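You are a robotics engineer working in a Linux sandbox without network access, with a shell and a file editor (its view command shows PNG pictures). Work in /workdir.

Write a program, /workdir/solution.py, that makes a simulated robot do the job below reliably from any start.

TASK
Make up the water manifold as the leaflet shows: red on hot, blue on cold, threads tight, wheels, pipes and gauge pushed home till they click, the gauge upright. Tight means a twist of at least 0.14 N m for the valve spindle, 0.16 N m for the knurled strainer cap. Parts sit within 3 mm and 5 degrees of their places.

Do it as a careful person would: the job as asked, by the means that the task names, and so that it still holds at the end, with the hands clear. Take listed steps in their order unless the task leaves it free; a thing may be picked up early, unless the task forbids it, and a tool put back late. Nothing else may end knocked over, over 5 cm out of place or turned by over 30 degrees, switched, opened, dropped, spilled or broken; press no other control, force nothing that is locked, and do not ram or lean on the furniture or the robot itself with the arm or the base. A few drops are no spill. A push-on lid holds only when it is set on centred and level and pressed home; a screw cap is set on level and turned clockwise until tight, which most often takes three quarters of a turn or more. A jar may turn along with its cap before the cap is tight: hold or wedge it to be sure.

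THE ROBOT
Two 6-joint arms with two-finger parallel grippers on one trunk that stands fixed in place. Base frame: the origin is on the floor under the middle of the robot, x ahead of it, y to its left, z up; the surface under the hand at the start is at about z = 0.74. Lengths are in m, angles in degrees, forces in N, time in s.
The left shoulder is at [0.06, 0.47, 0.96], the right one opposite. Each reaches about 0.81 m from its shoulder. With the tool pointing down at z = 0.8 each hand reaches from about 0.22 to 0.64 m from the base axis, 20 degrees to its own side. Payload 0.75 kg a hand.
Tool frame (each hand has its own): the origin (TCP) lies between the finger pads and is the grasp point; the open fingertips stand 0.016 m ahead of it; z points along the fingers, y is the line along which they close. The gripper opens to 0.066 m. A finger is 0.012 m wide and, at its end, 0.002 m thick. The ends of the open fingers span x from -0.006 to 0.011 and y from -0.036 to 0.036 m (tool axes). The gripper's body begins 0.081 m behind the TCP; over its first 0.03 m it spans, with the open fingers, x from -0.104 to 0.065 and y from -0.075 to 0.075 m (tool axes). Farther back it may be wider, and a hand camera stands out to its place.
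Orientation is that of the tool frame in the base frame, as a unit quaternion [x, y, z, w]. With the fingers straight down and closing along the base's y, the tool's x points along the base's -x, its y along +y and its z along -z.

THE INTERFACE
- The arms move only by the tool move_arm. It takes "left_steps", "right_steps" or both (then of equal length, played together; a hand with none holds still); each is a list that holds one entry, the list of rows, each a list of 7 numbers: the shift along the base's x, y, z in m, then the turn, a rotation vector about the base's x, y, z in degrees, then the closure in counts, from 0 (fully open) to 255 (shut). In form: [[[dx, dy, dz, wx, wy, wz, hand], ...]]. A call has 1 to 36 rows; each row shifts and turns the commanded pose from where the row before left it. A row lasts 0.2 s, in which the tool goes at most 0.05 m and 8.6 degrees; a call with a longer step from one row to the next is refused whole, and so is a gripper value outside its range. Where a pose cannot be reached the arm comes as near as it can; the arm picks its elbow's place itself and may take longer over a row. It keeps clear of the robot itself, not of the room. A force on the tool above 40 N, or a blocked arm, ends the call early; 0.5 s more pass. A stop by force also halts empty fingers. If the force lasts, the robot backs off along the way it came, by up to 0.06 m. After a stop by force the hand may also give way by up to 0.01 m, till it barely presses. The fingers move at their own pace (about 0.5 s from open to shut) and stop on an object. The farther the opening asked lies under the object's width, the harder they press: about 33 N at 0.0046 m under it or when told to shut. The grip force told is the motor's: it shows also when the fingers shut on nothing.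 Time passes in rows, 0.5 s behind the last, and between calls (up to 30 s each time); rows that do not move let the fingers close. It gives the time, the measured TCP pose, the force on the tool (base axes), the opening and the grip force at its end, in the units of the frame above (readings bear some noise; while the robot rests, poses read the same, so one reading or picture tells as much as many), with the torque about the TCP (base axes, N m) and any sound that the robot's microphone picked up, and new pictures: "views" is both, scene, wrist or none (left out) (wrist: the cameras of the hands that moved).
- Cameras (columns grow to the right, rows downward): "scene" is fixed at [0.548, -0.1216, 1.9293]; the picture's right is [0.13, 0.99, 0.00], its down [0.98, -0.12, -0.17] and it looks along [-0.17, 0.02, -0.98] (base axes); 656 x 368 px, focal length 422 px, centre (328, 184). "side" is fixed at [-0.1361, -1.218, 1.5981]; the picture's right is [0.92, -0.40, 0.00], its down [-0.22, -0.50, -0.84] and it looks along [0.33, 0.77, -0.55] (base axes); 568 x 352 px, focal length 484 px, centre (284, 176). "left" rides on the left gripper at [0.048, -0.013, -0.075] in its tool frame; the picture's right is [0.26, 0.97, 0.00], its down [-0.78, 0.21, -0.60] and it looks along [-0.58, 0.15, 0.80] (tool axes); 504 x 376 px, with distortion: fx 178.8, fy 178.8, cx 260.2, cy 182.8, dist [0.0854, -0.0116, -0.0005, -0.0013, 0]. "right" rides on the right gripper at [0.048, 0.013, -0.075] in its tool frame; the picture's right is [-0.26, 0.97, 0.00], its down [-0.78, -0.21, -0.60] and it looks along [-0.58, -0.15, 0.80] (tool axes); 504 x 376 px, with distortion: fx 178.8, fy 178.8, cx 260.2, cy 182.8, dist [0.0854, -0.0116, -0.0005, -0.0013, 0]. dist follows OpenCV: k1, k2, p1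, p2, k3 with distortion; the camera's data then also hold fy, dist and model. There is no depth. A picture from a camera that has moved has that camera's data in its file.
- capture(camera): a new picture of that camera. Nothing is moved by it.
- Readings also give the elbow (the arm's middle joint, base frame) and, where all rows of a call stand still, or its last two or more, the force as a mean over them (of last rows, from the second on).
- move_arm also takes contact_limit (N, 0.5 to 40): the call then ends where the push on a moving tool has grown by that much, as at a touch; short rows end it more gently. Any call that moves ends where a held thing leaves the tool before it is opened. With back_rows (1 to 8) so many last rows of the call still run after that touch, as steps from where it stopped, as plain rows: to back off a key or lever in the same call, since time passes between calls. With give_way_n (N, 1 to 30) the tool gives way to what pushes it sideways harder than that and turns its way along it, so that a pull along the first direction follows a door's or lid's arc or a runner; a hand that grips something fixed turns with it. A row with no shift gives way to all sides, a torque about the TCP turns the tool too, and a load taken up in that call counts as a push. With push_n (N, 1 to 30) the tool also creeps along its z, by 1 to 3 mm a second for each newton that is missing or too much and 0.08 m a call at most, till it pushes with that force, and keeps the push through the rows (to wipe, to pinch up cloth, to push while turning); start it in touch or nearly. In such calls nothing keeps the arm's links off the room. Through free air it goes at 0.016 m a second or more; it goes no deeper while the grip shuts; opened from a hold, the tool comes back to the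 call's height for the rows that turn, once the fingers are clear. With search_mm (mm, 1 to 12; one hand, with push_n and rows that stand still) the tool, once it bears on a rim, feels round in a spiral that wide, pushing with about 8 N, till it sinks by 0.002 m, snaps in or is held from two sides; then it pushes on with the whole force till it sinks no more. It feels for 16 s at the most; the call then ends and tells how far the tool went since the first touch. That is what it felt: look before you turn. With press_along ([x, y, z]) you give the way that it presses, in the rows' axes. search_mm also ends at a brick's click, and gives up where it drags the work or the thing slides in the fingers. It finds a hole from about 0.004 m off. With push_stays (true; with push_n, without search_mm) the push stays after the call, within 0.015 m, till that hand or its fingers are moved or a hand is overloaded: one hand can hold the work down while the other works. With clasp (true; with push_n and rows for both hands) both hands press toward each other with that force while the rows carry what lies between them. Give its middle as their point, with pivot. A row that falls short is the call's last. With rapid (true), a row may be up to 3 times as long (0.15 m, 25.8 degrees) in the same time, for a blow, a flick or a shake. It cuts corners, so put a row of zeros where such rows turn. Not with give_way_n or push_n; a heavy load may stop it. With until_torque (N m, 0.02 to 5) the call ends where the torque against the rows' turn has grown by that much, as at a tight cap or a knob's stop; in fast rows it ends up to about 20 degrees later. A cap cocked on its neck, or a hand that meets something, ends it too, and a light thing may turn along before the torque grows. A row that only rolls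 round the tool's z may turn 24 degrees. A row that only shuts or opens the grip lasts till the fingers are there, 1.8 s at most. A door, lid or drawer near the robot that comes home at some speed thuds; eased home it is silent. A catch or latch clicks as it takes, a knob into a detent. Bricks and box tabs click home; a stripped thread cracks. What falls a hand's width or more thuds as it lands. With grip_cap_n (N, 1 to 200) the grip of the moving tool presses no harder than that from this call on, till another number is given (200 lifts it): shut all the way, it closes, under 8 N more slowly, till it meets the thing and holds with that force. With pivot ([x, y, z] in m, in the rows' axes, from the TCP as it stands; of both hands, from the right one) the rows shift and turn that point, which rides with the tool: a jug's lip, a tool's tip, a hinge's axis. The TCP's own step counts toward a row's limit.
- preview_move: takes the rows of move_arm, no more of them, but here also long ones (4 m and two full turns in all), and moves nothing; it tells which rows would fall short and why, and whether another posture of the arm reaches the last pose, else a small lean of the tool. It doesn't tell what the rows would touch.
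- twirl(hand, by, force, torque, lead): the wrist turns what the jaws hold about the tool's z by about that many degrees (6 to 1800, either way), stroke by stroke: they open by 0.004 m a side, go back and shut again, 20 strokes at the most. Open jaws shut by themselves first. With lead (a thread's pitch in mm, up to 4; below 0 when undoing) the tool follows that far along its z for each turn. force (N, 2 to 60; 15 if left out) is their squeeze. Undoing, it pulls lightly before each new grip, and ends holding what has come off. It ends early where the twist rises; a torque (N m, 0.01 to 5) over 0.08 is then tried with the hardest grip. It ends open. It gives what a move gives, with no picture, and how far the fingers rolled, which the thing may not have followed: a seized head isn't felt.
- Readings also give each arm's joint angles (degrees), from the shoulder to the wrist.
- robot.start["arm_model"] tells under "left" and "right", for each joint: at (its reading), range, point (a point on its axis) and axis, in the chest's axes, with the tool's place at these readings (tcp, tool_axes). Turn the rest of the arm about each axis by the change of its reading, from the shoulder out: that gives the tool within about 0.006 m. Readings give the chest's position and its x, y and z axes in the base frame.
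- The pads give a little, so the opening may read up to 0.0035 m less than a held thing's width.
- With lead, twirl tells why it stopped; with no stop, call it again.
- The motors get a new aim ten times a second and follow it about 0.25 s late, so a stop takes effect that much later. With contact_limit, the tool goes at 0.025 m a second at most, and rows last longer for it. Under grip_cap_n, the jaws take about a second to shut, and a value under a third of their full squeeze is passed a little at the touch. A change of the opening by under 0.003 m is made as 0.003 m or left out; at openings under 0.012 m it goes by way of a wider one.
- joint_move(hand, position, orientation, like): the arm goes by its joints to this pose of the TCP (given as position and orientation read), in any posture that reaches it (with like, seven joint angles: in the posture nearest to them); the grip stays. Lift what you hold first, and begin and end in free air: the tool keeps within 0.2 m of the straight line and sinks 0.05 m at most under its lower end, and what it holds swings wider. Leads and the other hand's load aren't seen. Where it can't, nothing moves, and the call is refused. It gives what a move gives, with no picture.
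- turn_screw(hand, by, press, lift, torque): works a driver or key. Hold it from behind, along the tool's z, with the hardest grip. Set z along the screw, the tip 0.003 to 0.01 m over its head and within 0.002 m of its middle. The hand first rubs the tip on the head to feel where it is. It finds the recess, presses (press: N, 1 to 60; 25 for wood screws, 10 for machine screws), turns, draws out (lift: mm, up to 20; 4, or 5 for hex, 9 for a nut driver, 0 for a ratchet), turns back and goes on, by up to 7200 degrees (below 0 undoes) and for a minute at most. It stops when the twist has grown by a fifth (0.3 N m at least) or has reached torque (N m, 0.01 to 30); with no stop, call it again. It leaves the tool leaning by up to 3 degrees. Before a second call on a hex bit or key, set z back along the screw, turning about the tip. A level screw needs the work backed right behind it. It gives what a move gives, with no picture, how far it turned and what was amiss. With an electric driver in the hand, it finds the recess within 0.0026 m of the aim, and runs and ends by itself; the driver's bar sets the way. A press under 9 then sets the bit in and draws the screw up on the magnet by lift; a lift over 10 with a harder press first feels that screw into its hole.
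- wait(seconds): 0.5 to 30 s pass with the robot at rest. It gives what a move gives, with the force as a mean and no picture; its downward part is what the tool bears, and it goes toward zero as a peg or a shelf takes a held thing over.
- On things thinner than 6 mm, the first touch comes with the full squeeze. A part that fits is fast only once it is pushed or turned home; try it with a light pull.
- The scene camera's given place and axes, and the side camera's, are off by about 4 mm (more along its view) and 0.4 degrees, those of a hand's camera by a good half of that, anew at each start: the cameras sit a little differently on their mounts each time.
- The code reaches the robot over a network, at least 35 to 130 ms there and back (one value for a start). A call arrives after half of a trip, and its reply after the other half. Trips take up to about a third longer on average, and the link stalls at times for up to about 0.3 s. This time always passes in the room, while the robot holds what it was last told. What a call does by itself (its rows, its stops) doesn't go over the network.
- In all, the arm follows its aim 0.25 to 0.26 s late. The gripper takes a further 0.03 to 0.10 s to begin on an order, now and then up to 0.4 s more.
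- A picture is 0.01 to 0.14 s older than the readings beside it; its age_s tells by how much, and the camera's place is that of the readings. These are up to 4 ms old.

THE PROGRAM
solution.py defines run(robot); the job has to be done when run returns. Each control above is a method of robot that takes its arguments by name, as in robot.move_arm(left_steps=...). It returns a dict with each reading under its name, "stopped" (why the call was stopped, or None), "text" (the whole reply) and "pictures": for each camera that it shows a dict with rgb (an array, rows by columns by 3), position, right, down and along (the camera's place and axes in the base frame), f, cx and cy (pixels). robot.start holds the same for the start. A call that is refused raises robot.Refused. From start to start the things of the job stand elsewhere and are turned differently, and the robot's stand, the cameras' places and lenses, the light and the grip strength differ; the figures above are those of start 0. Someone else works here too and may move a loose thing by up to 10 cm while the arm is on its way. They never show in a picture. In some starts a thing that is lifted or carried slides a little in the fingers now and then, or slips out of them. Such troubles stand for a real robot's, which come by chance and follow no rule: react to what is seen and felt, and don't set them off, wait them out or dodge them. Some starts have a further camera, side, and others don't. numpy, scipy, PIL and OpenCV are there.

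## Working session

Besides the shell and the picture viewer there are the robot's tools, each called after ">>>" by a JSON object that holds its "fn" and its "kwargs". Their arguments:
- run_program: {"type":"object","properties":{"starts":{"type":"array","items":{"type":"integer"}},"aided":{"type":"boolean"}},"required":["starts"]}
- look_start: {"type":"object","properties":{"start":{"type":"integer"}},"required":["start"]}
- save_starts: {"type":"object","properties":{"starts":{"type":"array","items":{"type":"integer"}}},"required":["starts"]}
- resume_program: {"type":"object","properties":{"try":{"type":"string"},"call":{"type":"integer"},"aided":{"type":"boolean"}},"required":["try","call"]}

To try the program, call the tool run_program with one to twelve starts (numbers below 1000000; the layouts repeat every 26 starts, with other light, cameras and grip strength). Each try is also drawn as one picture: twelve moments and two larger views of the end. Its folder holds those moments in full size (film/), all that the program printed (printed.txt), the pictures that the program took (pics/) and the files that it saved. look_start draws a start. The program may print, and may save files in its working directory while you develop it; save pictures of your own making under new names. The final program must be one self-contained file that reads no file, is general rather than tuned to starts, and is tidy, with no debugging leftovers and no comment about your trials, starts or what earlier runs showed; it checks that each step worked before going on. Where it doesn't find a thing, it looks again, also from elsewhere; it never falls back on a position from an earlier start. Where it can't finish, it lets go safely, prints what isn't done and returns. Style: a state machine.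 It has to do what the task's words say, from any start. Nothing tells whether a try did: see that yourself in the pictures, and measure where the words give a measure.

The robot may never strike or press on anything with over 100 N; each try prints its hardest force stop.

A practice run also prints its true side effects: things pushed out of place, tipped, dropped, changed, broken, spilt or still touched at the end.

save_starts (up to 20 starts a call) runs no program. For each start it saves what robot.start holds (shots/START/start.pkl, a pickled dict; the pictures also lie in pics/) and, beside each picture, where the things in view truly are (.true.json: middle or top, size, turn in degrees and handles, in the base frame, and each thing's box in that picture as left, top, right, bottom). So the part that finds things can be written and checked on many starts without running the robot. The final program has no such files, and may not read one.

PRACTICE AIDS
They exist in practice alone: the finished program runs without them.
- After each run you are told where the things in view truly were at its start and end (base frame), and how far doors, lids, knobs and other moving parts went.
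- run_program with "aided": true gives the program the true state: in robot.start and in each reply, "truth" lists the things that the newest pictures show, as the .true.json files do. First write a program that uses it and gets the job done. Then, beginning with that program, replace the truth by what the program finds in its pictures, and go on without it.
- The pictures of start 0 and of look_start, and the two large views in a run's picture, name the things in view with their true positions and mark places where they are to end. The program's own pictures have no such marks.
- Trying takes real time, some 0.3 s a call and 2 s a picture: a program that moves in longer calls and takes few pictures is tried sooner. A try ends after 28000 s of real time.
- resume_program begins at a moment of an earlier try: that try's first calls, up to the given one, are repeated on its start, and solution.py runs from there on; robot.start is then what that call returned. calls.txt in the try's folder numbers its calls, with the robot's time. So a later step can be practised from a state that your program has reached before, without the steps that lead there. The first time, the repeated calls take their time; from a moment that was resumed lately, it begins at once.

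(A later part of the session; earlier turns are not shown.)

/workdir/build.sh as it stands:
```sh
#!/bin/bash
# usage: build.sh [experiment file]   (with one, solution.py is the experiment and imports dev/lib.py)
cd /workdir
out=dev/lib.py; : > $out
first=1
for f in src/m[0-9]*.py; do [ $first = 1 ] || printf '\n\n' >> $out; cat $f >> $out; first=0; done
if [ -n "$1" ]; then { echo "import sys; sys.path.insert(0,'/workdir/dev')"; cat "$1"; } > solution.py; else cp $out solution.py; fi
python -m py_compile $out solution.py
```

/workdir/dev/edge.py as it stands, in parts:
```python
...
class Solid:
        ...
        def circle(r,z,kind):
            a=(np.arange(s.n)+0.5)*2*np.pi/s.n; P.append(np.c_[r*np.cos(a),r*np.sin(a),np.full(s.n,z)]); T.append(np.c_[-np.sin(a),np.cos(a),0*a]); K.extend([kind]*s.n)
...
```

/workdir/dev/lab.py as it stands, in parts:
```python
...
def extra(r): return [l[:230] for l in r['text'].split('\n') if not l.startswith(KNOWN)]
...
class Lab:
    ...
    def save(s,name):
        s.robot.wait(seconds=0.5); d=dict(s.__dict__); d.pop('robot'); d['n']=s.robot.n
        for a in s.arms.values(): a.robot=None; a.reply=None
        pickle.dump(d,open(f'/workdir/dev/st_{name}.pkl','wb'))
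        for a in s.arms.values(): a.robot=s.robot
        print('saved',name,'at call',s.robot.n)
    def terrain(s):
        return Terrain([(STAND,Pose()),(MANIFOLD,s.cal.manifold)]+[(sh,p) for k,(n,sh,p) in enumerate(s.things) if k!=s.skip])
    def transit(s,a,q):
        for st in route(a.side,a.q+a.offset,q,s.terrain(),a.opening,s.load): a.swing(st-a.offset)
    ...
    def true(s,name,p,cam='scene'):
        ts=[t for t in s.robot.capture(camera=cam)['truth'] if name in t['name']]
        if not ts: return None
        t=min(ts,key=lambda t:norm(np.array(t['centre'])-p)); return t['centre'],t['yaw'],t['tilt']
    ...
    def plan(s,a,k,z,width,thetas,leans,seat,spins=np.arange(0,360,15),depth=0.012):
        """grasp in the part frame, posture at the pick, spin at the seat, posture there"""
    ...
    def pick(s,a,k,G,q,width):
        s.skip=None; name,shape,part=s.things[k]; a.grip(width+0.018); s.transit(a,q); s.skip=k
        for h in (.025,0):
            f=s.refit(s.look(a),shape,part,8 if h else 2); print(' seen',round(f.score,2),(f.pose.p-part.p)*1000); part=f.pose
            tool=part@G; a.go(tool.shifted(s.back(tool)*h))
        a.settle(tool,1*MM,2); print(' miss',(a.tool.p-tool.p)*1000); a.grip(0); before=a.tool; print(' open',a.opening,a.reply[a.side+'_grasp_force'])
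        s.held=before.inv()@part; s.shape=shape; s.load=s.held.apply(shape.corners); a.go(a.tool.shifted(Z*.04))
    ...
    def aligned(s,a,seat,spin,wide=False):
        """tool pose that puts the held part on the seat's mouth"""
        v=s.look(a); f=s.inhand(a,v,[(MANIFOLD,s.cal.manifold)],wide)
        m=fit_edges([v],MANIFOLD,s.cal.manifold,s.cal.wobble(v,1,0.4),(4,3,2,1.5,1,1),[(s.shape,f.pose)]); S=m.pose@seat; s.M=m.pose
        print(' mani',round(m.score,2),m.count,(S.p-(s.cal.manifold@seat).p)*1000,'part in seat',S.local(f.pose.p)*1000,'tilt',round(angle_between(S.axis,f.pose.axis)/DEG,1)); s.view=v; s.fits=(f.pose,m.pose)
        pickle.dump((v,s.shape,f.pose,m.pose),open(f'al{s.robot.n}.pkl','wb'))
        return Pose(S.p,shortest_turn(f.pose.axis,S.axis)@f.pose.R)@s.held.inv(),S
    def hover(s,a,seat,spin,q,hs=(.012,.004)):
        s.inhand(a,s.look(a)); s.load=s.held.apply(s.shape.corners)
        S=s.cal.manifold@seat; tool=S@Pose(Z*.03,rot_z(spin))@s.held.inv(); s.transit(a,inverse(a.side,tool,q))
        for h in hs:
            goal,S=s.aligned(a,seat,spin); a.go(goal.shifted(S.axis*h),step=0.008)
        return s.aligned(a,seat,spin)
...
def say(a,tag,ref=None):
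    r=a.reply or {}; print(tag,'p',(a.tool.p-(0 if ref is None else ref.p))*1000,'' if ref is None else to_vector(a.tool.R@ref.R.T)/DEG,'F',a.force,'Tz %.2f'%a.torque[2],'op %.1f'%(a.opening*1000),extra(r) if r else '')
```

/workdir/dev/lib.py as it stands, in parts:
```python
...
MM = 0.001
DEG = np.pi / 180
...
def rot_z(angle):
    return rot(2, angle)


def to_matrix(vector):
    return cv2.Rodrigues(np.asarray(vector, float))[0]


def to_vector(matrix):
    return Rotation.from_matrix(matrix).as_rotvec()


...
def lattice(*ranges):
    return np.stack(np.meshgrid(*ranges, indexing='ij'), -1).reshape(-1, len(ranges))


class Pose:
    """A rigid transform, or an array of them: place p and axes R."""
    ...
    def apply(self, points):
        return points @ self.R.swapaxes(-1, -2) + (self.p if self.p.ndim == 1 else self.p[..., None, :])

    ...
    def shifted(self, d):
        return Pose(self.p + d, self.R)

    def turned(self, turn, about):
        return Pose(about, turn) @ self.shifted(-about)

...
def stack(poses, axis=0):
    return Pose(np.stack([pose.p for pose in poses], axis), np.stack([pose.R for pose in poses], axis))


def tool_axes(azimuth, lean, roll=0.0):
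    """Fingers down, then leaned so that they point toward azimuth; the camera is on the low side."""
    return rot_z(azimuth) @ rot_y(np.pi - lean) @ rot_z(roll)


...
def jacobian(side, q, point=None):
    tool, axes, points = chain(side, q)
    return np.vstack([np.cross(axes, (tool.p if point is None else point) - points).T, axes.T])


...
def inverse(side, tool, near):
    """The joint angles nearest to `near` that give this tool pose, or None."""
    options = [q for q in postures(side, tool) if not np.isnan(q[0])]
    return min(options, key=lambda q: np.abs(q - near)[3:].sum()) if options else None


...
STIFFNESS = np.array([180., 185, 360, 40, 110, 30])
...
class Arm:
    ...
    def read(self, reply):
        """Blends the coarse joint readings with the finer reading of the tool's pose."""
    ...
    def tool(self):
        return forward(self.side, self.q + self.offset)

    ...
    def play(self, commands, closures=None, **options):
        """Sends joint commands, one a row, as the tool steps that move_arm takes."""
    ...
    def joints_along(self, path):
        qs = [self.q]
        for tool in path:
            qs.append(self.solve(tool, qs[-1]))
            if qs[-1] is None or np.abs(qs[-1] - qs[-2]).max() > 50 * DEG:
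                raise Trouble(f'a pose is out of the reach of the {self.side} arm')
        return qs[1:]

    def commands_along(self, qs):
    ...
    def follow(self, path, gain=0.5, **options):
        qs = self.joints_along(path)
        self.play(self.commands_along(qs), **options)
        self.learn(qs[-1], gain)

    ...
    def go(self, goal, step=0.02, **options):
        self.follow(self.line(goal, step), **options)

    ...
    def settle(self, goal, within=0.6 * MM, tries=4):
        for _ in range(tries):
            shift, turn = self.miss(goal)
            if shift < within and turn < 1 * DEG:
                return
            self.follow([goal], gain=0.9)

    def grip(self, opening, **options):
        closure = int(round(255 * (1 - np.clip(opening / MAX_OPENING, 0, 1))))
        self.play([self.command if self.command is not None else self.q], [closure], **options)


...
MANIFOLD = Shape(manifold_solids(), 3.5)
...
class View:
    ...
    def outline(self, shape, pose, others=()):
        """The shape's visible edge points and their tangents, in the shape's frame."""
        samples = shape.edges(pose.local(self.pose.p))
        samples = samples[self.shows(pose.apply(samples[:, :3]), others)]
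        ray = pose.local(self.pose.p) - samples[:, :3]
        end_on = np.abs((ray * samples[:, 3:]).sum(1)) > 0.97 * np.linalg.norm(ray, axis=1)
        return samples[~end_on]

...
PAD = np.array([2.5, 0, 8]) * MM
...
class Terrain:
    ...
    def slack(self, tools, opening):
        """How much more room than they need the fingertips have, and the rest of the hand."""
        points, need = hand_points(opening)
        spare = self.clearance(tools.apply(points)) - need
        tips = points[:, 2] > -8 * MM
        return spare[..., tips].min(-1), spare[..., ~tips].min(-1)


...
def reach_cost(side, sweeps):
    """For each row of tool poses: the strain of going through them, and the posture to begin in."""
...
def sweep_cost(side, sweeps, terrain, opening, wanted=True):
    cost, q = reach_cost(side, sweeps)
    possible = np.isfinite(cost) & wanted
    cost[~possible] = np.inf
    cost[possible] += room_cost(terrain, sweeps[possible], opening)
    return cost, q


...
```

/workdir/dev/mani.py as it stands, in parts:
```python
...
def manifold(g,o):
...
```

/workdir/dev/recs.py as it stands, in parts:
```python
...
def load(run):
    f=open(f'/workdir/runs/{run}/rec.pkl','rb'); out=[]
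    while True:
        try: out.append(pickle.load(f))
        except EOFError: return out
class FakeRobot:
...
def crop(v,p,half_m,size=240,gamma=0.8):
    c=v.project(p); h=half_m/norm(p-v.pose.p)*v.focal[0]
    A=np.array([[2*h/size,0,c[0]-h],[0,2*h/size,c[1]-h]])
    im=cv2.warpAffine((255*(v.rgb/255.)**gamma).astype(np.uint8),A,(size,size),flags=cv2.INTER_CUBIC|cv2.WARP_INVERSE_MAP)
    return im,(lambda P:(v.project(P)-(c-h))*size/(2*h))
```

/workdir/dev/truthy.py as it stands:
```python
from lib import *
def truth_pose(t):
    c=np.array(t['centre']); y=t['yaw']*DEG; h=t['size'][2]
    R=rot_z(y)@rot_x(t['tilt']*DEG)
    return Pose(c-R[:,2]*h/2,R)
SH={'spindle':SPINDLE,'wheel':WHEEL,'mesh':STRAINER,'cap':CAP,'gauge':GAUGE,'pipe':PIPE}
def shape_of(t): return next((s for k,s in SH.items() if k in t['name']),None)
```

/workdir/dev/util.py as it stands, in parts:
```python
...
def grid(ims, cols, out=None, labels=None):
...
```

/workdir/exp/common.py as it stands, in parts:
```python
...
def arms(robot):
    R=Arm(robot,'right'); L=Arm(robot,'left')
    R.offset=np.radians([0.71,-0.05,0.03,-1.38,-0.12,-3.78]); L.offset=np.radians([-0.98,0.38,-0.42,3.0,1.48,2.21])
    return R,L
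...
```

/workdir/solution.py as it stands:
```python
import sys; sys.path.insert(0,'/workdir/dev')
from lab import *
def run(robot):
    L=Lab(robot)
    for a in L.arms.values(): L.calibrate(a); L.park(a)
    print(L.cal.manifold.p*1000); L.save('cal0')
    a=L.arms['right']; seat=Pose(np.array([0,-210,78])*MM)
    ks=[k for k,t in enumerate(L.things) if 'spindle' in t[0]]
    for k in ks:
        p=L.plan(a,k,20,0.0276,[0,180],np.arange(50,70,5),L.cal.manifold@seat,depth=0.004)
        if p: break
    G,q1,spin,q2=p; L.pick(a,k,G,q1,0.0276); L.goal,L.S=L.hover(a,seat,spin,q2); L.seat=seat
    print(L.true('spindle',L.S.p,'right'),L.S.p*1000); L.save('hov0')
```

>>> {"fn": "run_program", "kwargs": {"starts": [0], "aided": true}}

```text
start 0: the program crashed; ended at 63 s after 38 calls; force stops 0; side effects: none; picture: runs/015_start0/film.png
truly, at the start (base frame, m): mesh strainer middle [0.333, -0.505, 0.787], turned -75.0 degrees; valve spindle middle [0.387, -0.593, 0.752], turned -112.0 degrees; red handwheel middle [0.399, 0.068, 0.751], turned 72.0 degrees; red pipe tail middle [0.337, 0.187, 0.754], turned -90.0 degrees; valve spindle middle [0.333, -0.313, 0.752], turned -141.0 degrees; red handwheel middle [0.605, 0.26, 0.751], turned -49.0 degrees; red pipe tail middle [0.337, 0.281, 0.754], turned -90.0 degrees; valve spindle middle [0.345, -0.228, 0.752], turned 23.0 degrees; blue handwheel middle [0.608, -0.023, 0.751], turned -150.0 degrees; blue pipe tail middle [0.337, 0.137, 0.754], turned -90.0 degrees; valve spindle middle [0.401, -0.144, 0.752], turned 178.0 degrees; blue handwheel middle [0.424, -0.002, 0.751], turned 32.0 degrees; blue pipe tail middle [0.337, 0.235, 0.754], turned -90.0 degrees; knurled strainer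 cap middle [0.433, -0.487, 0.773], turned -116.0 degrees; pressure gauge middle [0.281, -0.08, 0.763], turned 68.0 degrees
truly, at the end (base frame, m): mesh strainer middle [0.333, -0.505, 0.787], turned -75.0 degrees; valve spindle middle [0.387, -0.593, 0.752], turned -112.0 degrees; red handwheel middle [0.399, 0.068, 0.751], turned 72.0 degrees; red pipe tail middle [0.337, 0.187, 0.754], turned -90.0 degrees; valve spindle middle [0.333, -0.313, 0.752], turned -141.0 degrees; red handwheel middle [0.605, 0.26, 0.751], turned -49.0 degrees; red pipe tail middle [0.337, 0.281, 0.754], turned -90.0 degrees; valve spindle middle [0.345, -0.228, 0.752], turned 23.0 degrees; blue handwheel middle [0.608, -0.023, 0.751], turned -150.0 degrees; blue pipe tail middle [0.337, 0.137, 0.754], turned -90.0 degrees; valve spindle middle [0.401, -0.144, 0.752], turned 178.0 degrees; blue handwheel middle [0.424, -0.002, 0.751], turned 32.0 degrees; blue pipe tail middle [0.337, 0.235, 0.754], turned -90.0 degrees; knurled strainer cap middle [0.433, -0.487, 0.773], turned -116.0 degrees; pressure gauge middle [0.281, -0.08, 0.763], turned 68.0 degrees; folded orange t-shirt middle [0.445, 0.688, 0.769], turned -89.0 degrees
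left [(0.69, 885, 16.2), (0.67, 918, 4.4), (0.75, 636, 2.0), (0.71, 793, 4.3), (0.68, 914, 1.6), (0.74, 1156, 1.2), (0.79, 569, 0.4)] [-0.9  0.4 -0.4  3.1  1.3  2.1] [ 1.3  0.5 -3.2]
right [(0.81, 745, 5.4), (0.76, 546, 3.9), (0.68, 622, 5.9), (0.69, 930, 2.5), (0.68, 1242, 2.5), (0.71, 605, 2.0), (0.78, 576, 1.0)] [ 1.2  0.2 -0.2 -1.6  0.1 -3.5] [-3.1  0.1  0.6]
[511.7  58.1 740.6]
saved cal0 at call 38
Traceback (most recent call last):
  File "solution.py", line 12, in run
    G,q1,spin,q2=p; L.pick(a,k,G,q1,0.0276); L.goal,L.S=L.hover(a,seat,spin,q2); L.seat=seat
    ^^^^^^^^^^^^
TypeError: cannot unpack non-iterable NoneType object
```

```bash
cd /workdir/dev; cat > t7.py <<'E'
from lab import *
class F: 
    start={}; Refused=Exception
L=Lab(F,'st_cal0.pkl'); a=L.arms['right']; seat=L.cal.manifold@Pose(np.array([0,-210,78])*MM)
for k,t in enumerate(L.things):
    if 'spindle' not in t[0]: continue
    L.skip=k; T=L.terrain(); part=t[2]; print(part.p,part.axis)
    c=lattice(np.radians([0,180]),np.radians(np.arange(50,70,5)),[0,np.pi]); A=tool_axes(*c.T); G=Pose(Z*20*MM-A@PAD,A); tools=part@G
    back=L.back(tools); sw=stack([tools.shifted(back*h) for h in (.06,.025,0)]+[tools.shifted(Z*.04)],1)
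    print(reach_cost('right',sw)[0]); print(np.array(T.slack(tools,0.045))*1000); print(tools.R[0])
E
python t7.py
```

```text
[ 0.4 -0.6  0.8] [-0.9  0.4  0. ]
[2.1 2.  2.  2.  2.1 2.1 2.4 2.5 2.2 2.2 2.  2.  2.  2.  2.2 2.3]
[[ -20.5  -20.5  -20.5  -20.5  -20.5  -20.5  -20.5  -20.5  -20.5  -20.5  -20.5  -20.5  -20.5  -20.5  -20.5  -20.5]
 [-142.9 -142.9 -142.9  -95.9  -88.9  -95.9  -88.9  -95.9  -68.   -68.   -68.   -68.   -68.   -68.   -68.   -68. ]]
[[ 1.   0.   0.3]
 [ 0.3 -0.  -1. ]
 [-0.   1.  -0. ]]
[ 0.3 -0.3  0.8] [-0.6  0.8  0. ]
[inf inf inf inf inf inf inf inf inf inf inf inf inf inf inf inf]
[[ -20.5  -20.5  -20.5  -20.5  -20.5  -20.5  -20.5  -20.5  -20.5  -20.5  -20.5  -20.5  -20.5  -20.5  -20.5  -20.5]
 [ -94.2  -92.1  -93.6  -92.2  -94.   -92.8  -90.7  -89.  -118.4 -118.4 -118.4 -118.4 -158.4 -158.4 -158.4 -118.4]]
[[ 1.   0.  -0.2]
 [-0.2 -0.  -1. ]
 [-0.   1.  -0. ]]
[ 0.3 -0.2  0.8] [ 0.4 -0.9  0. ]
[inf inf inf inf inf inf inf inf inf inf inf inf inf inf inf inf]
[[ -20.5  -20.5  -20.5  -20.5  -20.5  -20.5  -20.5  -20.5  -20.5  -20.5  -20.5  -20.5  -20.5  -20.5  -20.5  -20.5]
 [-118.4 -118.4 -118.4 -118.4 -118.4 -118.4 -118.4 -118.4 -118.5 -118.5 -118.5 -118.5 -118.5 -118.5 -118.5 -106.9]]
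[[-0.9 -0.   0.5]
 [ 0.5  0.   0.9]
 [-0.   1.  -0. ]]
[ 0.4 -0.2  0.8] [0. 1. 0.]
[inf inf inf inf inf inf inf inf inf inf inf inf inf inf inf inf]
[[ -20.5  -20.5  -20.5  -20.5  -20.5  -20.5  -20.5  -20.5  -20.5  -20.5  -20.5  -20.5  -20.5  -20.5  -20.5  -20.5]
 [-146.8 -146.8 -146.8 -146.8 -146.8 -146.8 -146.9 -146.8 -118.4 -118.4 -118.4 -118.4 -118.4 -118.4 -118.4 -118.4]]
[[ 0.6 -0.  -0.8]
 [-0.8 -0.  -0.6]
 [-0.   1.  -0. ]]
```

```bash
cd /workdir; cat > exp/e4.py <<'E'
from lab import *
def run(robot):
    L=Lab(robot,'/workdir/dev/st_cal0.pkl')
    a=L.arms['right']; seat=Pose(np.array([0,-210,78])*MM)
    ks=[k for k,t in enumerate(L.things) if 'spindle' in t[0]]
    for k in ks[::-1]:
        p=L.plan(a,k,20,0.0276,[90,270],np.arange(50,70,5),L.cal.manifold@seat,depth=0.004)
        if p: break
    G,q1,spin,q2=p; L.pick(a,k,G,q1,0.0276); L.goal,L.S=L.hover(a,seat,spin,q2); L.seat=seat
    print(L.true('spindle',L.S.p,'right'),L.S.p*1000); L.save('hov0')
E
./build.sh exp/e4.py; cd dev; cat > t7.py <<'E'
from lab import *
class F: 
    start={}; Refused=Exception
L=Lab(F,'st_cal0.pkl'); a=L.arms['right']; seat=L.cal.manifold@Pose(np.array([0,-210,78])*MM)
for k,t in enumerate(L.things):
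    if 'spindle' in t[0]: print(k); L.plan(a,k,20,0.0276,[90,270],np.arange(50,70,5),seat,depth=0.004)
E
python t7.py
```

```text
1
4
plan [270.  65.   0.] spin 75.0 1.8 0.6 [ 45.8  13.9 128.4 -35.3  46.6 -56.5] [ 53.4  38.2  93.7 -83.9  57.8 125.2]
7
plan [270.  60.   0.] spin 105.0 1.1 0.5 [ 24.3  20.9 118.7  42.1  48.2  60.4] [ 44.1  27.4 111.   60.7 -28.7 -42. ]
10
plan [270.  65.   0.] spin 75.0 1.8 0.6 [ 50.2  47.7  65.6 -15.   87.  -34.3] [ 53.4  38.2  93.7 -83.9  57.8 125.2]
```

>>> {"fn": "resume_program", "kwargs": {"try": "015_start0", "call": 38, "aided": true}}

```text
start 0: the program ran to its end; ended at 82 s after 21 calls; force stops 0; side effects: mani spindle3 is still touched; picture: runs/016_start0/film.png
truly, at the start (base frame, m): mesh strainer middle [0.333, -0.505, 0.787], turned -75.0 degrees; valve spindle middle [0.387, -0.593, 0.752], turned -112.0 degrees; red handwheel middle [0.399, 0.068, 0.751], turned 72.0 degrees; red pipe tail middle [0.337, 0.187, 0.754], turned -90.0 degrees; valve spindle middle [0.333, -0.313, 0.752], turned -141.0 degrees; red handwheel middle [0.605, 0.26, 0.751], turned -49.0 degrees; red pipe tail middle [0.337, 0.281, 0.754], turned -90.0 degrees; valve spindle middle [0.345, -0.228, 0.752], turned 23.0 degrees; blue handwheel middle [0.608, -0.023, 0.751], turned -150.0 degrees; blue pipe tail middle [0.337, 0.137, 0.754], turned -90.0 degrees; valve spindle middle [0.401, -0.144, 0.752], turned 178.0 degrees; blue handwheel middle [0.424, -0.002, 0.751], turned 32.0 degrees; blue pipe tail middle [0.337, 0.235, 0.754], turned -90.0 degrees; knurled strainer cap middle [0.433, -0.487, 0.773], turned -116.0 degrees; pressure gauge middle [0.281, -0.08, 0.763], turned 68.0 degrees
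truly, at the end (base frame, m): mesh strainer middle [0.333, -0.505, 0.787], turned -75.0 degrees; valve spindle middle [0.387, -0.593, 0.752], turned -112.0 degrees; red handwheel middle [0.399, 0.068, 0.751], turned 72.0 degrees; red pipe tail middle [0.337, 0.187, 0.754], turned -90.0 degrees; valve spindle middle [0.333, -0.313, 0.752], turned -141.0 degrees; red handwheel middle [0.605, 0.26, 0.751], turned -49.0 degrees; red pipe tail middle [0.337, 0.281, 0.754], turned -90.0 degrees; valve spindle middle [0.345, -0.228, 0.752], turned 23.0 degrees; blue handwheel middle [0.608, -0.023, 0.751], turned -150.0 degrees; blue pipe tail middle [0.337, 0.137, 0.754], turned -90.0 degrees; valve spindle middle [0.516, -0.155, 0.844], turned 74.0 degrees; blue handwheel middle [0.424, -0.002, 0.751], turned 32.0 degrees; blue pipe tail middle [0.337, 0.235, 0.754], turned -90.0 degrees; knurled strainer cap middle [0.433, -0.487, 0.773], turned -116.0 degrees; pressure gauge middle [0.281, -0.08, 0.763], turned 68.0 degrees; leaflet middle [0.776, -0.118, 0.873], turned -94.0 degrees
plan [270.  65.   0.] spin 75.0 1.8 0.6 [ 50.2  47.7  65.6 -15.   87.  -34.3] [ 53.4  38.2  93.7 -83.9  57.8 125.2]
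 seen 0.71 [-1.6  1.8  0. ]
 seen 0.64 [-0.2  0.1 -0.2]
 miss [ 0.4 -0.   1.2]
 open 0.0264 32.5
 inhand 0.8 151 [0.7 0.3 0.5] [-0.5 -0.4  0.1]
 inhand 0.71 134 [2.  0.4 0.6] [-0.1 -1.6 -0.3]
 mani 0.8 242 [ 0.2  0.9 -0.8] part in seat [ 1.8 -0.7 32.4] tilt 1.7
 inhand 0.72 153 [ 0.1 -0.7  0.5] [0.3 0.9 0.1]
 mani 0.78 349 [0.3 0.1 0. ] part in seat [ 0.7 -0.5 12.9] tilt 0.9
 inhand 0.79 152 [ 0.   0.3 -0.1] [0.3 1.2 0.1]
 mani 0.75 413 [0.4 0.1 0.2] part in seat [ 0.5 -0.2  3.5] tilt 1.6
([0.516, -0.155, 0.844], 74.0, 1) [ 512.9 -151.8  819. ]
saved hov0 at call 59
```

```bash
cd /workdir; cat >> dev/lab.py <<'E'
def press(a,path,force,point_of=None,**o):
    qs=a.joints_along(path); cs=a.commands_along(qs)
    a.play([c+jacobian(a.side,q+a.offset,None if point_of is None else t.apply(point_of))[:3].T@force/STIFFNESS for c,q,t in zip(cs,qs,path)],**o)
def show(files,name='a',half=0.045,size=420):
    from recs import crop,grid,Image
    ims=[]
    for f in files:
        v,shape,P,M=pickle.load(open(f,'rb')); im,pr=crop(v,P.p,half,size)
        for sh,po,ot,col in ((shape,P,(MANIFOLD,M),(0,255,0)),(MANIFOLD,M,(shape,P),(255,0,255))):
            for u in pr(po.apply(v.outline(sh,po,[ot])[:,:3])): cv2.circle(im,tuple(np.round(u*8).astype(int).tolist()),8,col,-1,cv2.LINE_AA,3)
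        ims.append(Image.fromarray(im))
    grid(ims,3).save(f'/workdir/v/{name}.png')
E
cat > exp/e5.py <<'E'
from lab import *
def run(robot):
    L=Lab(robot,'/workdir/dev/st_hov0.pkl'); a=L.arms['right']; g=L.goal; S=L.S
    a.follow([g.shifted(Z*h*MM) for h in (2,0,-2)]); say(a,'down',g)
    for F in (3,6,10):
        press(a,[g.shifted(-Z*2*MM)]*2,-Z*F,L.held.p); say(a,f'F{F}',g)
    L.aligned(a,L.seat,0); print(L.true('spindle',S.p,'right')); L.save('in0')
    z=(a.tool.p-g.p)[2]; g0=g.shifted(Z*z)
    for k in range(4):
        press(a,[g0.turned(rot_z(-(k*30+d)*DEG),S.p) for d in (6,12,18,24,30)],-Z*6,L.held.p); say(a,f'turn{k*30+30}',g0.turned(rot_z(-(k*30+30)*DEG),S.p)); print(L.true('spindle',S.p,'right'))
E
./build.sh exp/e5.py; cd dev; python -c "
from lab import *; import glob
show(sorted(glob.glob('../runs/016_start0/al*.pkl')))"
```

```text
(no output)
```

View /workdir/v/a.png

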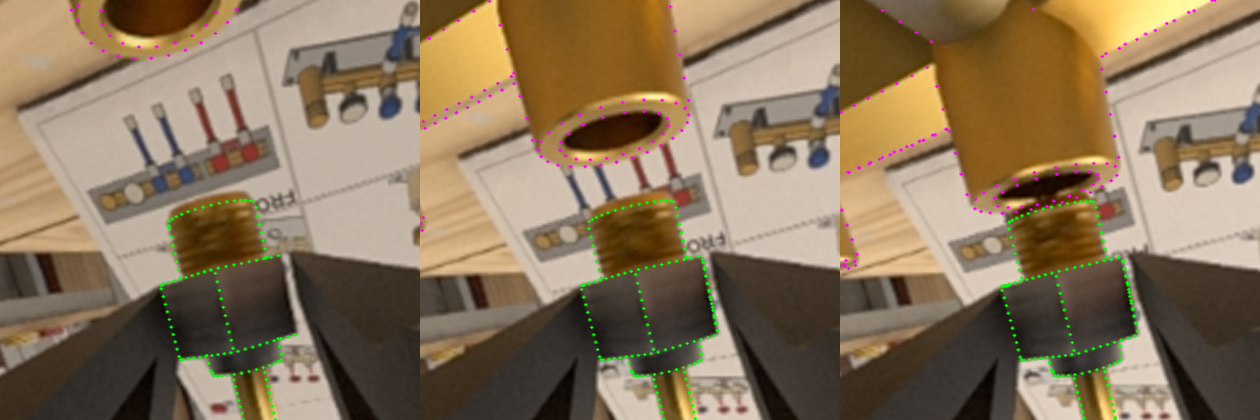

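>>> {"fn": "resume_program", "kwargs": {"try": "016_start0", "call": 59, "aided": true}}

```text
start 0: the program crashed; ended at 89 s after 9 calls; force stops 0; side effects: mani spindle3 is still touched; picture: runs/017_start0/film.png
truly, at the start (base frame, m): mesh strainer middle [0.333, -0.505, 0.787], turned -75.0 degrees; valve spindle middle [0.387, -0.593, 0.752], turned -112.0 degrees; red handwheel middle [0.399, 0.068, 0.751], turned 72.0 degrees; red pipe tail middle [0.337, 0.187, 0.754], turned -90.0 degrees; valve spindle middle [0.333, -0.313, 0.752], turned -141.0 degrees; red handwheel middle [0.605, 0.26, 0.751], turned -49.0 degrees; red pipe tail middle [0.337, 0.281, 0.754], turned -90.0 degrees; valve spindle middle [0.345, -0.228, 0.752], turned 23.0 degrees; blue handwheel middle [0.608, -0.023, 0.751], turned -150.0 degrees; blue pipe tail middle [0.337, 0.137, 0.754], turned -90.0 degrees; valve spindle middle [0.401, -0.144, 0.752], turned 178.0 degrees; blue handwheel middle [0.424, -0.002, 0.751], turned 32.0 degrees; blue pipe tail middle [0.337, 0.235, 0.754], turned -90.0 degrees; knurled strainer cap middle [0.433, -0.487, 0.773], turned -116.0 degrees; pressure gauge middle [0.281, -0.08, 0.763], turned 68.0 degrees
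truly, at the end (base frame, m): mesh strainer middle [0.333, -0.505, 0.787], turned -75.0 degrees; valve spindle middle [0.387, -0.593, 0.752], turned -112.0 degrees; red handwheel middle [0.399, 0.068, 0.751], turned 72.0 degrees; red pipe tail middle [0.337, 0.187, 0.754], turned -90.0 degrees; valve spindle middle [0.333, -0.313, 0.752], turned -141.0 degrees; red handwheel middle [0.605, 0.26, 0.751], turned -49.0 degrees; red pipe tail middle [0.337, 0.281, 0.754], turned -90.0 degrees; valve spindle middle [0.345, -0.228, 0.752], turned 23.0 degrees; blue handwheel middle [0.608, -0.023, 0.751], turned -150.0 degrees; blue pipe tail middle [0.337, 0.137, 0.754], turned -90.0 degrees; valve spindle middle [0.515, -0.155, 0.834], turned 48.0 degrees; blue handwheel middle [0.424, -0.002, 0.751], turned 32.0 degrees; blue pipe tail middle [0.337, 0.235, 0.754], turned -90.0 degrees; knurled strainer cap middle [0.433, -0.487, 0.773], turned -116.0 degrees; pressure gauge middle [0.281, -0.08, 0.763], turned 68.0 degrees; leaflet middle [0.776, -0.118, 0.873], turned -94.0 degrees
down p [-0.4  0.5 -2.2] [-0.1  0.  -0. ] F [-5.1 -8.5  3.7] Tz 0.17 op 26.4 []
F3 p [-0.7 -0.2 -2.7] [-0.1  0.1 -0. ] F [ 5.6  7.2 -2.8] Tz -0.24 op 26.4 []
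F6 p [-0.7 -0.5 -4.3] [ 0.2  0.5 -0.1] F [ 1.   2.8 -3.5] Tz -0.10 op 26.4 []
F10 p [-0.8 -0.4 -5.3] [ 0.5  0.8 -0.2] F [ 2.5 -2.6  0.5] Tz 0.06 op 26.4 []
 inhand 0.79 152 [ 0.5 -0.6 -0.3] [0.6 1.8 0.8]
 mani 0.73 380 [ 0.1 -0.2  0.1] part in seat [-0.4 -0.6 -5.6] tilt 2.8
([0.515, -0.155, 0.835], 77.0, 0)
saved in0 at call 66
turn30 p [-0.2 -0.3 -1.6] [0.3 0.2 0.4] F [-5.5 -9.5 10.4] Tz 0.31 op 26.4 []
([0.515, -0.155, 0.834], 48.0, 0)
Traceback (most recent call last):
  File "solution.py", line 11, in run
    press(a,[g0.turned(rot_z(-(k*30+d)*DEG),S.p) for d in (6,12,18,24,30)],-Z*6,L.held.p); say(a,f'turn{k*30+30}',g0.turned(rot_z(-(k*30+30)*DEG),S.p)); print(L.true('spindle',S.p,'right'))
    ~~~~~^^^^^^^^^^^^^^^^^^^^^^^^^^^^^^^^^^^^^^^^^^^^^^^^^^^^^^^^^^^^^^^^^^^^^^^^^^^^^^^^
  File "/workdir/dev/lab.py", line 116, in press
    qs=a.joints_along(path); cs=a.commands_along(qs)
  File "/workdir/dev/lib.py", line 292, in joints_along
    raise Trouble(f'a pose is out of the reach of the {self.side} arm')
lib.Trouble: a pose is out of the reach of the right arm
```

```bash
cd /workdir; cat >> dev/lab.py <<'E'
def stroke_plan(L,a,P,width,phase=None,span=120,leans=range(0,61,10)):
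    c=lattice(np.radians(list(leans)),[0,np.pi],np.radians(np.arange(0,360,10)) if phase is None else phase+np.radians(np.arange(0,360,60)))
    A=tool_axes(c[:,2,None]-np.radians(np.arange(0,span+1,10)),c[:,0,None],c[:,1,None]); tools=Pose(P-A@PAD,A)
    cost,q=sweep_cost(a.side,tools,L.terrain(),width+0.012); k=cost.argmin(); print('stroke',c[k]/DEG,round(cost[k],1),q[k]/DEG); return tools[k],q[k]
E
cat > exp/e5.py <<'E'
from lab import *
def run(robot):
    L=Lab(robot,'/workdir/dev/st_in0.pkl'); a=L.arms['right']; g=L.goal; S=L.S
    a.follow([a.tool]); a.grip(0.042); a.go(a.tool.shifted(Z*.05)); L.load=np.zeros((0,3)); t=L.true('spindle',S.p,'right'); print('released',t)
    top=t[0][2]-0.023
    for k in range(9):
        P=np.r_[S.p[:2],t[0][2]-0.023+0.0225]
        tools,q=stroke_plan(L,a,P,0.028,t[1]*DEG)
        L.transit(a,inverse(a.side,tools[0].shifted(Z*.04),q)); a.go(tools[0]); a.settle(tools[0],1*MM,2); a.grip(0,grip_cap_n=20); say(a,'grip',tools[0])
        for j in (0,6):
            press(a,[tools[i] for i in range(j+1,j+7)],-Z*2); say(a,' turn',tools[j+6])
        a.grip(0.04); a.go(a.tool.shifted(Z*.03)); t=L.true('spindle',S.p,'right'); print(t)
E
./build.sh exp/e5.py
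```

```text
(no output)
```

>>> {"fn": "resume_program", "kwargs": {"try": "017_start0", "call": 66, "aided": true}}

```text
start 0: the program ran to its end; ended at 225 s after 89 calls; force stops 0; side effects: none; picture: runs/018_start0/film.png
truly, at the start (base frame, m): mesh strainer middle [0.333, -0.505, 0.787], turned -75.0 degrees; valve spindle middle [0.387, -0.593, 0.752], turned -112.0 degrees; red handwheel middle [0.399, 0.068, 0.751], turned 72.0 degrees; red pipe tail middle [0.337, 0.187, 0.754], turned -90.0 degrees; valve spindle middle [0.333, -0.313, 0.752], turned -141.0 degrees; red handwheel middle [0.605, 0.26, 0.751], turned -49.0 degrees; red pipe tail middle [0.337, 0.281, 0.754], turned -90.0 degrees; valve spindle middle [0.345, -0.228, 0.752], turned 23.0 degrees; blue handwheel middle [0.608, -0.023, 0.751], turned -150.0 degrees; blue pipe tail middle [0.337, 0.137, 0.754], turned -90.0 degrees; valve spindle middle [0.401, -0.144, 0.752], turned 178.0 degrees; blue handwheel middle [0.424, -0.002, 0.751], turned 32.0 degrees; blue pipe tail middle [0.337, 0.235, 0.754], turned -90.0 degrees; knurled strainer cap middle [0.433, -0.487, 0.773], turned -116.0 degrees; pressure gauge middle [0.281, -0.08, 0.763], turned 68.0 degrees
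truly, at the end (base frame, m): mesh strainer middle [0.333, -0.505, 0.787], turned -75.0 degrees; valve spindle middle [0.387, -0.593, 0.752], turned -112.0 degrees; red handwheel middle [0.399, 0.068, 0.751], turned 72.0 degrees; red pipe tail middle [0.337, 0.187, 0.754], turned -90.0 degrees; valve spindle middle [0.333, -0.313, 0.752], turned -141.0 degrees; red handwheel middle [0.605, 0.26, 0.751], turned -49.0 degrees; red pipe tail middle [0.337, 0.281, 0.754], turned -90.0 degrees; valve spindle middle [0.345, -0.228, 0.752], turned 23.0 degrees; blue handwheel middle [0.608, -0.023, 0.751], turned -150.0 degrees; blue pipe tail middle [0.337, 0.137, 0.754], turned -90.0 degrees; valve spindle middle [0.515, -0.155, 0.828], turned 79.0 degrees; blue handwheel middle [0.424, -0.002, 0.751], turned 32.0 degrees; blue pipe tail middle [0.337, 0.235, 0.754], turned -90.0 degrees; knurled strainer cap middle [0.433, -0.487, 0.773], turned -116.0 degrees; pressure gauge middle [0.281, -0.08, 0.763], turned 68.0 degrees; leaflet middle [0.776, -0.118, 0.873], turned -94.0 degrees
[-15.6 -11.8   4.3] Tz 0.05 op 23.1 []
 turn p [-0.6 -0.3 -0.9] [-0.3  0.2  0.2] F [-17.4 -11.8   4.6] Tz 0.02 op 23.4 []
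([0.515, -0.155, 0.833], -163.0, 0)
stroke [   0.    0. -163.] 0.3 [  35.2   47.6   57.6    0.    74.9 -161.8]
grip p [-0.7  0.5 -0.7] [-0.   0.   0.5] F [15.2  9.9 -0.9] Tz 0.02 op 23.1 []
 turn p [-0.5 -0.  -1.2] [ 0.  -0.1  0.3] F [-6.7 -4.6  2.6] Tz 0.02 op 23.1 []
 turn p [-0.7 -0.1 -1.5] [-0.1  0.2  0.3] F [-16.7 -11.3   2.4] Tz 0.02 op 23.1 []
([0.515, -0.155, 0.832], 77.0, 0)
stroke [  0.   0. 377.] 0.4 [35.  48.8 55.3 -0.  75.8 18. ]
grip p [2.  1.  5.9] [ 0.3 -0.2  0.3] F [ 5.5  3.9 -2.5] Tz -0.03 op 23.1 []
 turn p [ 1.4 -1.6  5.2] [-0.  -0.6  0.5] F [12.   8.9  2.9] Tz 0.09 op 23.1 []
 turn p [-1.1 -2.4  4.7] [-0.2  0.1  0.5] F [8.8 3.5 3.1] Tz 0.08 op 23.1 []
([0.515, -0.155, 0.831], -43.0, 0)
stroke [ 0.  0. 17.] 0.6 [35.  48.9 55.4 -0.  75.7 18. ]
grip p [-0.   0.5  0.5] [-0.1 -0.1  0.1] F [ 2.4  1.2 -0.7] Tz 0.02 op 23.1 []
 turn p [-0.1 -0.1  0.4] [-0.1  0.   0.2] F [ 0.  -0.8 -9. ] Tz 0.01 op 23.1 []
 turn p [-0.9 -0.4  0.2] [-0.2  0.2  0.3] F [15.   7.8 -0.6] Tz 0.02 op 23.4 []
([0.515, -0.155, 0.831], -163.0, 0)
stroke [ 0.  0. 17.] 0.6 [35.  48.9 55.4 -0.  75.7 18. ]
grip p [-0.7  0.2 -2.3] [-0.   0.1  0.1] F [1.6 0.7 4.6] Tz 0.00 op 23.1 []
 turn p [-0.8  0.2 -2.4] [-0.  -0.2  0.7] F [18.4 13.6 -3.6] Tz 0.04 op 23.1 []
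 turn p [-0.5  0.3 -2.9] [0.1 0.1 0.3] F [16.2 11.5 -4.8] Tz 0.04 op 23.1 []
([0.515, -0.155, 0.83], 77.0, 0)
stroke [  0.   0. 377.] 0.9 [35.  49.  55.5 -0.  75.6 18. ]
grip p [-0.   0.6  0.7] [ 0.  -0.5 -0.1] F [17.3 11.6 -1.4] Tz -0.02 op 23.4 []
 turn p [-0.  -0.4  0.4] [ 0.2 -0.1  0.3] F [ 3.9  2.5 -0.3] Tz 0.05 op 23.4 []
 turn p [-0.7 -0.6 -0.1] [-0.3  0.2  0.1] F [12.8  8.9  0.3] Tz 0.01 op 23.4 []
([0.515, -0.155, 0.83], -43.0, 0)
stroke [ 0.  0. 17.] 0.9 [35.  49.  55.5 -0.  75.6 18. ]
grip p [-0.7  0.2 -1.9] [-0.   0.2  0.2] F [-5.6 -3.3  2.5] Tz -0.04 op 23.1 []
 turn p [-0.6  0.2 -2.4] [-0.2  0.2 -0.1] F [16.4 10.7 -2.5] Tz 0.05 op 23.1 []
 turn p [-0.6  0.3 -2.6] [-0.2  0.2  0.2] F [13.2  8.7 -1.1] Tz 0.06 op 23.1 []
([0.515, -0.155, 0.829], -163.0, 0)
stroke [10.  0. 77.] 1.1 [ 32.7  43.   67.6   7.9  62.5 -47.6]
grip p [-0.6  1.4  4.3] [ 0.1 -0.3 -0.1] F [ 4.9  3.2 -2. ] Tz -0.09 op 23.1 []
 turn p [0.5 0.4 3.7] [ 0.1 -0.3  0. ] F [-15.2  -9.6   8.5] Tz 0.03 op 23.1 []
 turn p [ 0.4 -0.5  3.1] [ 0.2 -0.3  1.1] F [-14.4 -12.1   8. ] Tz 0.33 op 23.4 []
([0.515, -0.155, 0.828], 79.0, 0)
```

```bash
cd /workdir/dev; cat > fr6.py <<'E'
from recs import *
np.set_printoptions(precision=2)
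def series(run):
    R=load(run); arms={s:Arm(FakeRobot(R[0][2]),s) for s in SIDES}; cmd={s:None for s in SIDES}; out=[]
    for n,k,r in R[1:]:
        if not isinstance(r,dict) or n not in('joint_move','move_arm'): continue
        s=k.get('hand') or ('left' if 'left_steps' in k else 'right'); a=arms[s]; q0=a.q.copy(); a.read(r); mid=None
        if n=='joint_move': cmd[s]=Pose(k['position'],Rotation.from_quat(k['orientation']).as_matrix())
        elif cmd[s] is not None:
            for row in k[s+'_steps'][0]: cmd[s]=Pose(cmd[s].p+row[:3],to_matrix(np.radians(row[3:6]))@cmd[s].R)
        if r['stopped'] or 'out of reach' in r['text']: cmd[s]=None
        if cmd[s] is None: continue
        qc=inverse(s,cmd[s],a.q)
        if qc is None: continue
        tau=-jacobian(s,a.q).T@np.r_[a.force,a.torque]
        out.append((n,s,q0,a.q.copy(),qc,tau,a.opening))
    return out
if __name__=='__main__':
  import sys
  for n,s,q0,q,qc,tau,op in series(sys.argv[1])[int(sys.argv[2]):int(sys.argv[3])]:
    print(n[:5],s[0],'q',np.round(q[1:3]/DEG),'dq',np.round((q-q0)/DEG,1)[[0,1,2,4]],'e',((qc-q)/DEG)[[0,1,2,4]],'tau',tau[[0,1,2,4]])
E
python fr6.py 015_start0 0 22; python fr6.py 018_start0 14 44
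```

```text
joint l q [-44. 132.] dq [ 61.6 -51.8  51.4  -9.4] e [-0.16 -1.12  0.32 -0.47] tau [0.26 0.13 2.69 1.13]
joint r q [-44. 132.] dq [-71.6 -57.3  54.4  -6.9] e [-0.27 -1.    0.28 -0.38] tau [-0.14 -0.03  2.19  1.05]
joint l q [39. 74.] dq [-69.5  82.7 -58.2 -53.6] e [-0.11 -0.2  -1.1  -0.43] tau [ 0.5  -0.4  -3.53 -2.34]
joint l q [ 24. 117.] dq [ -8.1 -15.2  42.9 -61.6] e [-0.12 -2.5   0.36 -0.35] tau [ 1.2  -2.24  1.49 -1.35]
joint l q [51. 47.] dq [  2.6  27.7 -70.  -37.7] e [ 0.22 -0.48 -0.75 -0.04] tau [-0.74 -2.9  -5.55  4.18]
joint l q [54. 57.] dq [-16.5   2.9  10.1 132.3] e [-0.16 -0.47 -0.23  0.18] tau [-2.09  0.23 -1.25 -1.37]
joint l q [48. 60.] dq [-0.  -6.7  3.6  0.2] e [ 0.02 -3.19  0.44 -0.19] tau [ 2.63 -0.63  3.16  3.54]
joint l q [ 15. 124.] dq [ 40.9 -33.   63.5 -90. ] e [ 0.19 -2.26  0.37 -0.63] tau [-0.35 -2.3   1.29 -0.72]
joint l q [ 21. 120.] dq [ 0.   6.6 -3.6 -0.2] e [ 0.04 -0.07 -0.77 -0.13] tau [ 0.88  1.13 -1.84  0.37]
joint l q [43. 54.] dq [ -6.6  22.  -65.9 -38.2] e [-0.2  -0.32 -0.84 -0.16] tau [ 1.19 -1.99 -4.91  3.62]
joint l q [ 24. 113.] dq [-21.7 -19.4  58.5  96. ] e [-0.28 -2.34  0.09  0.73] tau [ 0.51 -1.8   1.7   1.08]
joint l q [-44. 133.] dq [ 79.6 -68.2  19.6  51.5] e [ 0.1  -0.82  0.15  0.2 ] tau [-0.12  0.43  2.95  1.83]
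joint r q [34. 68.] dq [ 58.9  77.5 -64.2 -13.9] e [ 0.2  -0.05 -1.16 -0.09] tau [ 0.09 -0.75 -3.74 -2.95]
joint r q [ 16. 131.] dq [ 13.7 -17.8  63.4 -27. ] e [ 0.17 -2.1   0.28 -0.13] tau [-1.35 -1.6   1.92  1.18]
joint r q [  9. 135.] dq [ 0.  -6.5  3.8 -0.1] e [-0.04 -2.05  0.33  0.26] tau [-0.55 -1.42  1.57  1.16]
joint r q [ 16. 111.] dq [ -63.     6.8  -23.4 -108. ] e [-0.15 -0.18 -0.63 -0.34] tau [-1.63 -0.16 -2.51  1.25]
joint r q [ 30. 104.] dq [-0.  13.6 -7.5  0. ] e [ 0.    0.12 -1.13 -0.12] tau [-1.62 -0.19 -2.83  1.95]
joint r q [ 13. 118.] dq [ 11.  -16.7  13.5 107.9] e [ 0.01 -2.11  0.14  0.46] tau [ 1.51 -1.04  2.39  2.05]
joint r q [ 10. 139.] dq [ 43.3  -3.4  21.6 -78.9] e [ 0.27 -1.84 -0.02 -0.43] tau [-0.87 -1.57  1.59 -1.14]
joint r q [52. 46.] dq [  2.1  41.9 -92.7 -52.5] e [-0.04 -0.28 -0.94 -0.5 ] tau [ 0.99 -1.92 -4.37  3.51]
joint r q [  5. 127.] dq [-36.  -46.6  81.  111.5] e [-0.01 -1.99  0.03  0.15] tau [ 0.3  -1.39  1.89  0.98]
joint r q [-44. 132.] dq [-31.3 -49.    5.1  60.9] e [-0.13 -0.96  0.11  0.18] tau [0.23 0.14 2.65 2.01]
move_ r q [49. 55.] dq [ 0.   0.7 -0.8  0.3] e [-0.19 -0.86  0.19 -0.48] tau [-0.24 -1.62 -4.47 -3.31]
move_ r q [48. 52.] dq [ 0.  -1.9 -2.7  4.3] e [-0.03 -2.85 -0.81  0.23] tau [-0.07 -3.7  -2.25 -0.14]
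joint r q [45. 55.] dq [-0.1 -2.5  2.6 -0.2] e [-0.11 -2.8  -0.26  0.14] tau [-0.05  0.35  3.48  3.16]
move_ r q [48. 58.] dq [-0.2  2.5  3.  -5.5] e [-0.05 -0.42  0.34 -0.34] tau [0.37 2.46 1.94 0.44]
move_ r q [48. 58.] dq [ 0.   0.   0.1 -0.1] e [ 0.2  -3.13  0.4  -0.39] tau [ 0.27 -1.18  0.57  1.25]
move_ r q [48. 58.] dq [ 0.1 -0.1  0.  -0. ] e [ 0.1  -3.27  0.57 -0.49] tau [0.28 1.36 4.74 3.58]
move_ r q [47. 58.] dq [-0.  -0.1  0.3 -0.2] e [ 0.11 -3.14  0.28 -0.3 ] tau [0.26 1.37 4.5  3.34]
move_ r q [48. 57.] dq [ 0.1  0.4 -0.6  0.2] e [ 0.07 -0.01 -1.01  0.48] tau [-0.04  0.23 -1.73 -1.85]
move_ r q [49. 56.] dq [-0.1  0.9 -1.6  1. ] e [-0.12 -0.26 -0.59  0.01] tau [-0.14 -0.76 -4.49 -3.7 ]
move_ r q [49. 55.] dq [-0.   0.5 -0.4  0.2] e [-0.11 -0.72 -0.14 -0.18] tau [-0.42 -1.68 -4.65 -3.44]
move_ r q [47. 53.] dq [ 0.  -1.9 -2.5  4.1] e [-0.02 -3.16 -0.78  0.32] tau [-0.03 -3.19 -1.77  0.08]
joint r q [46. 52.] dq [-0.1 -0.9 -1.3  1.8] e [-0.16 -3.09 -0.37 -0.13] tau [-0.24 -1.31  1.32  2.  ]
move_ r q [49. 56.] dq [-0.2  2.3  4.6 -6.5] e [-0.08 -0.37  0.01 -0.18] tau [-0.25  2.1   1.8   0.52]
move_ r q [49. 56.] dq [ 0.   0.2 -0.2  0.1] e [ 0.01 -0.51 -1.18  0.43] tau [-0.03 -1.18 -2.75 -2.06]
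move_ r q [49. 55.] dq [-0.  -0.  -1.3  0.9] e [ 0.02 -3.35 -0.16 -0.31] tau [ 0.15 -2.39 -0.6   0.69]
move_ r q [49. 55.] dq [-0.1 -0.2  0.   0. ] e [ 0.1  -3.14 -0.17 -0.33] tau [-0.04 -0.43  1.28  1.56]
move_ r q [47. 57.] dq [-0.2 -1.1  2.2 -1.3] e [-0.01 -2.27  0.11 -0.32] tau [-0.46  3.1   4.72  2.77]
move_ r q [47. 58.] dq [ 0.  -0.6  1.3  0. ] e [ 0.23 -2.24 -0.03 -0.88] tau [1.04 2.71 3.41 1.79]
move_ r q [47. 58.] dq [ 0.2  0.  -0.  -0.6] e [ 0.07 -2.24 -0.01 -0.27] tau [0.54 1.14 3.15 2.22]
move_ r q [45. 55.] dq [ 0.  -1.8 -3.1  4.4] e [-0.04 -3.23 -0.14 -0.18] tau [-0.2  -3.3  -1.93  0.  ]
joint r q [47. 52.] dq [-0.   1.6 -3.   2.5] e [ 0.02 -0.62 -0.34 -0.17] tau [-0.76 -2.02 -4.64 -3.41]
move_ r q [48. 56.] dq [-0.   1.8  4.3 -6.2] e [ 0.03 -0.21 -0.22 -0.1 ] tau [0.48 2.66 2.12 0.54]
move_ r q [49. 56.] dq [ 0.   0.3 -0.1  0. ] e [ 0.01 -0.33 -0.98  0.24] tau [-0.23  0.04 -1.9  -1.9 ]
move_ r q [49. 56.] dq [ 0.   0.  -0.6  0.4] e [ 0.01 -1.79 -0.87  0.14] tau [ 0.11 -0.54  0.77  0.89]
move_ r q [49. 56.] dq [ 0.1 -0.  -0.  -0. ] e [-0.1  -1.77 -0.86  0.18] tau [ 0.15 -0.26  0.33  0.34]
move_ r q [48. 56.] dq [-0.3 -0.5  0.9 -0.3] e [-0.12 -2.89  0.17 -0.35] tau [ 0.36 -4.67 -2.36  0.28]
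move_ r q [48. 58.] dq [ 0.1 -0.6  1.2 -0.4] e [ 0.08 -2.86  0.09 -0.49] tau [1.09 1.31 4.13 2.97]
move_ r q [48. 58.] dq [-0.  -0.   0.1 -0.4] e [ 0.08 -2.83 -0.01 -0.09] tau [0.4  0.35 3.11 2.88]
move_ r q [46. 55.] dq [ 0.  -2.1 -2.5  4.1] e [ 0.01 -2.98 -0.81  0.28] tau [ 0.07 -2.73 -1.55  0.07]
joint r q [47. 51.] dq [-0.   1.4 -3.9  3.3] e [ 0.08 -0.66 -0.2  -0.29] tau [-0.17 -2.11 -4.92 -3.66]
```

```bash
cd /workdir; tail -3 runs/018_start0/calls.txt; head -12 runs/018_start0/printed.txt; cat > exp/e5.py <<'E'
from lab import *
def run(robot):
    L=Lab(robot,'/workdir/dev/st_in0.pkl'); a=L.arms['right']; S=L.S; L.load=np.zeros((0,3))
    a.read(robot.wait(seconds=0.5)); a.command=None; a.closure=100
    P=np.r_[S.p[:2],0.828]; tools,q=stroke_plan(L,a,P,0.028,79*DEG,leans=[0])
    L.transit(a,inverse(a.side,tools[0].shifted(Z*.04),q)); a.go(tools[0].shifted(Z*.005)); a.go(tools[0]); a.grip(0,grip_cap_n=20); say(a,'grip',tools[0]); g=a.tool
    for cap in (20,200):
      if cap>20: a.grip(0,grip_cap_n=cap)
      for d in ((2,4,6,8,10,13,16,20,25,30) if cap==20 else (35,40,45,50,60,70)):
        T=g.turned(rot_z(-d*DEG),P); a.follow([T],gain=0); t=L.true('spindle',S.p,'right') if d in (4,8,13,20,30,50,70) else None
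        print(d,'lag %.1f'%(to_vector(a.tool.R@T.R.T)[2]/DEG),'Tz %.2f'%a.torque[2],'op %.1f'%(a.opening*1000),a.reply['right_grasp_force'],t,extra(a.reply))
E
./build.sh exp/e5.py
```

```text
153 223.5 s move_arm
154 224.7 s move_arm
155 224.8 s capture
released ([0.515, -0.155, 0.834], 77.0, 0)
stroke [  0.   0. 197.] 0.3 [  35.2   47.5   57.5    0.    75.  -161.8]
grip p [-0.   0.4 -0.2] [0.1 0.  0. ] F [-8.4 -5.3  1.3] Tz -0.03 op 23.1 []
 turn p [-0.2 -0.5 -0.5] [-0.3 -0.2  0.5] F [-4.1 -2.4  4.6] Tz 0.04 op 23.1 []
 turn p [-0.8 -0.6 -0.8] [-0.2  0.2  0.1] F [-9.  -6.2  3.7] Tz 0.04 op 23.1 []
([0.515, -0.155, 0.833], -43.0, 0)
stroke [  0.   0. 197.] 0.3 [  35.2   47.6   57.6    0.    74.9 -161.8]
grip p [-0.2  0.3  0. ] [-0.3 -0.2  0. ] F [-12.5  -7.5  -0. ] Tz 0.02 op 23.1 []
 turn p [-0.1 -0.2 -0.6] [-0.1 -0.   0.2] F [-15.6 -11.8   4.3] Tz 0.05 op 23.1 []
 turn p [-0.6 -0.3 -0.9] [-0.3  0.2  0.2] F [-17.4 -11.8   4.6] Tz 0.02 op 23.4 []
([0.515, -0.155, 0.833], -163.0, 0)
stroke [   0.    0. -163.] 0.3 [  35.2   47.6   57.6    0.    74.9 -161.8]
```

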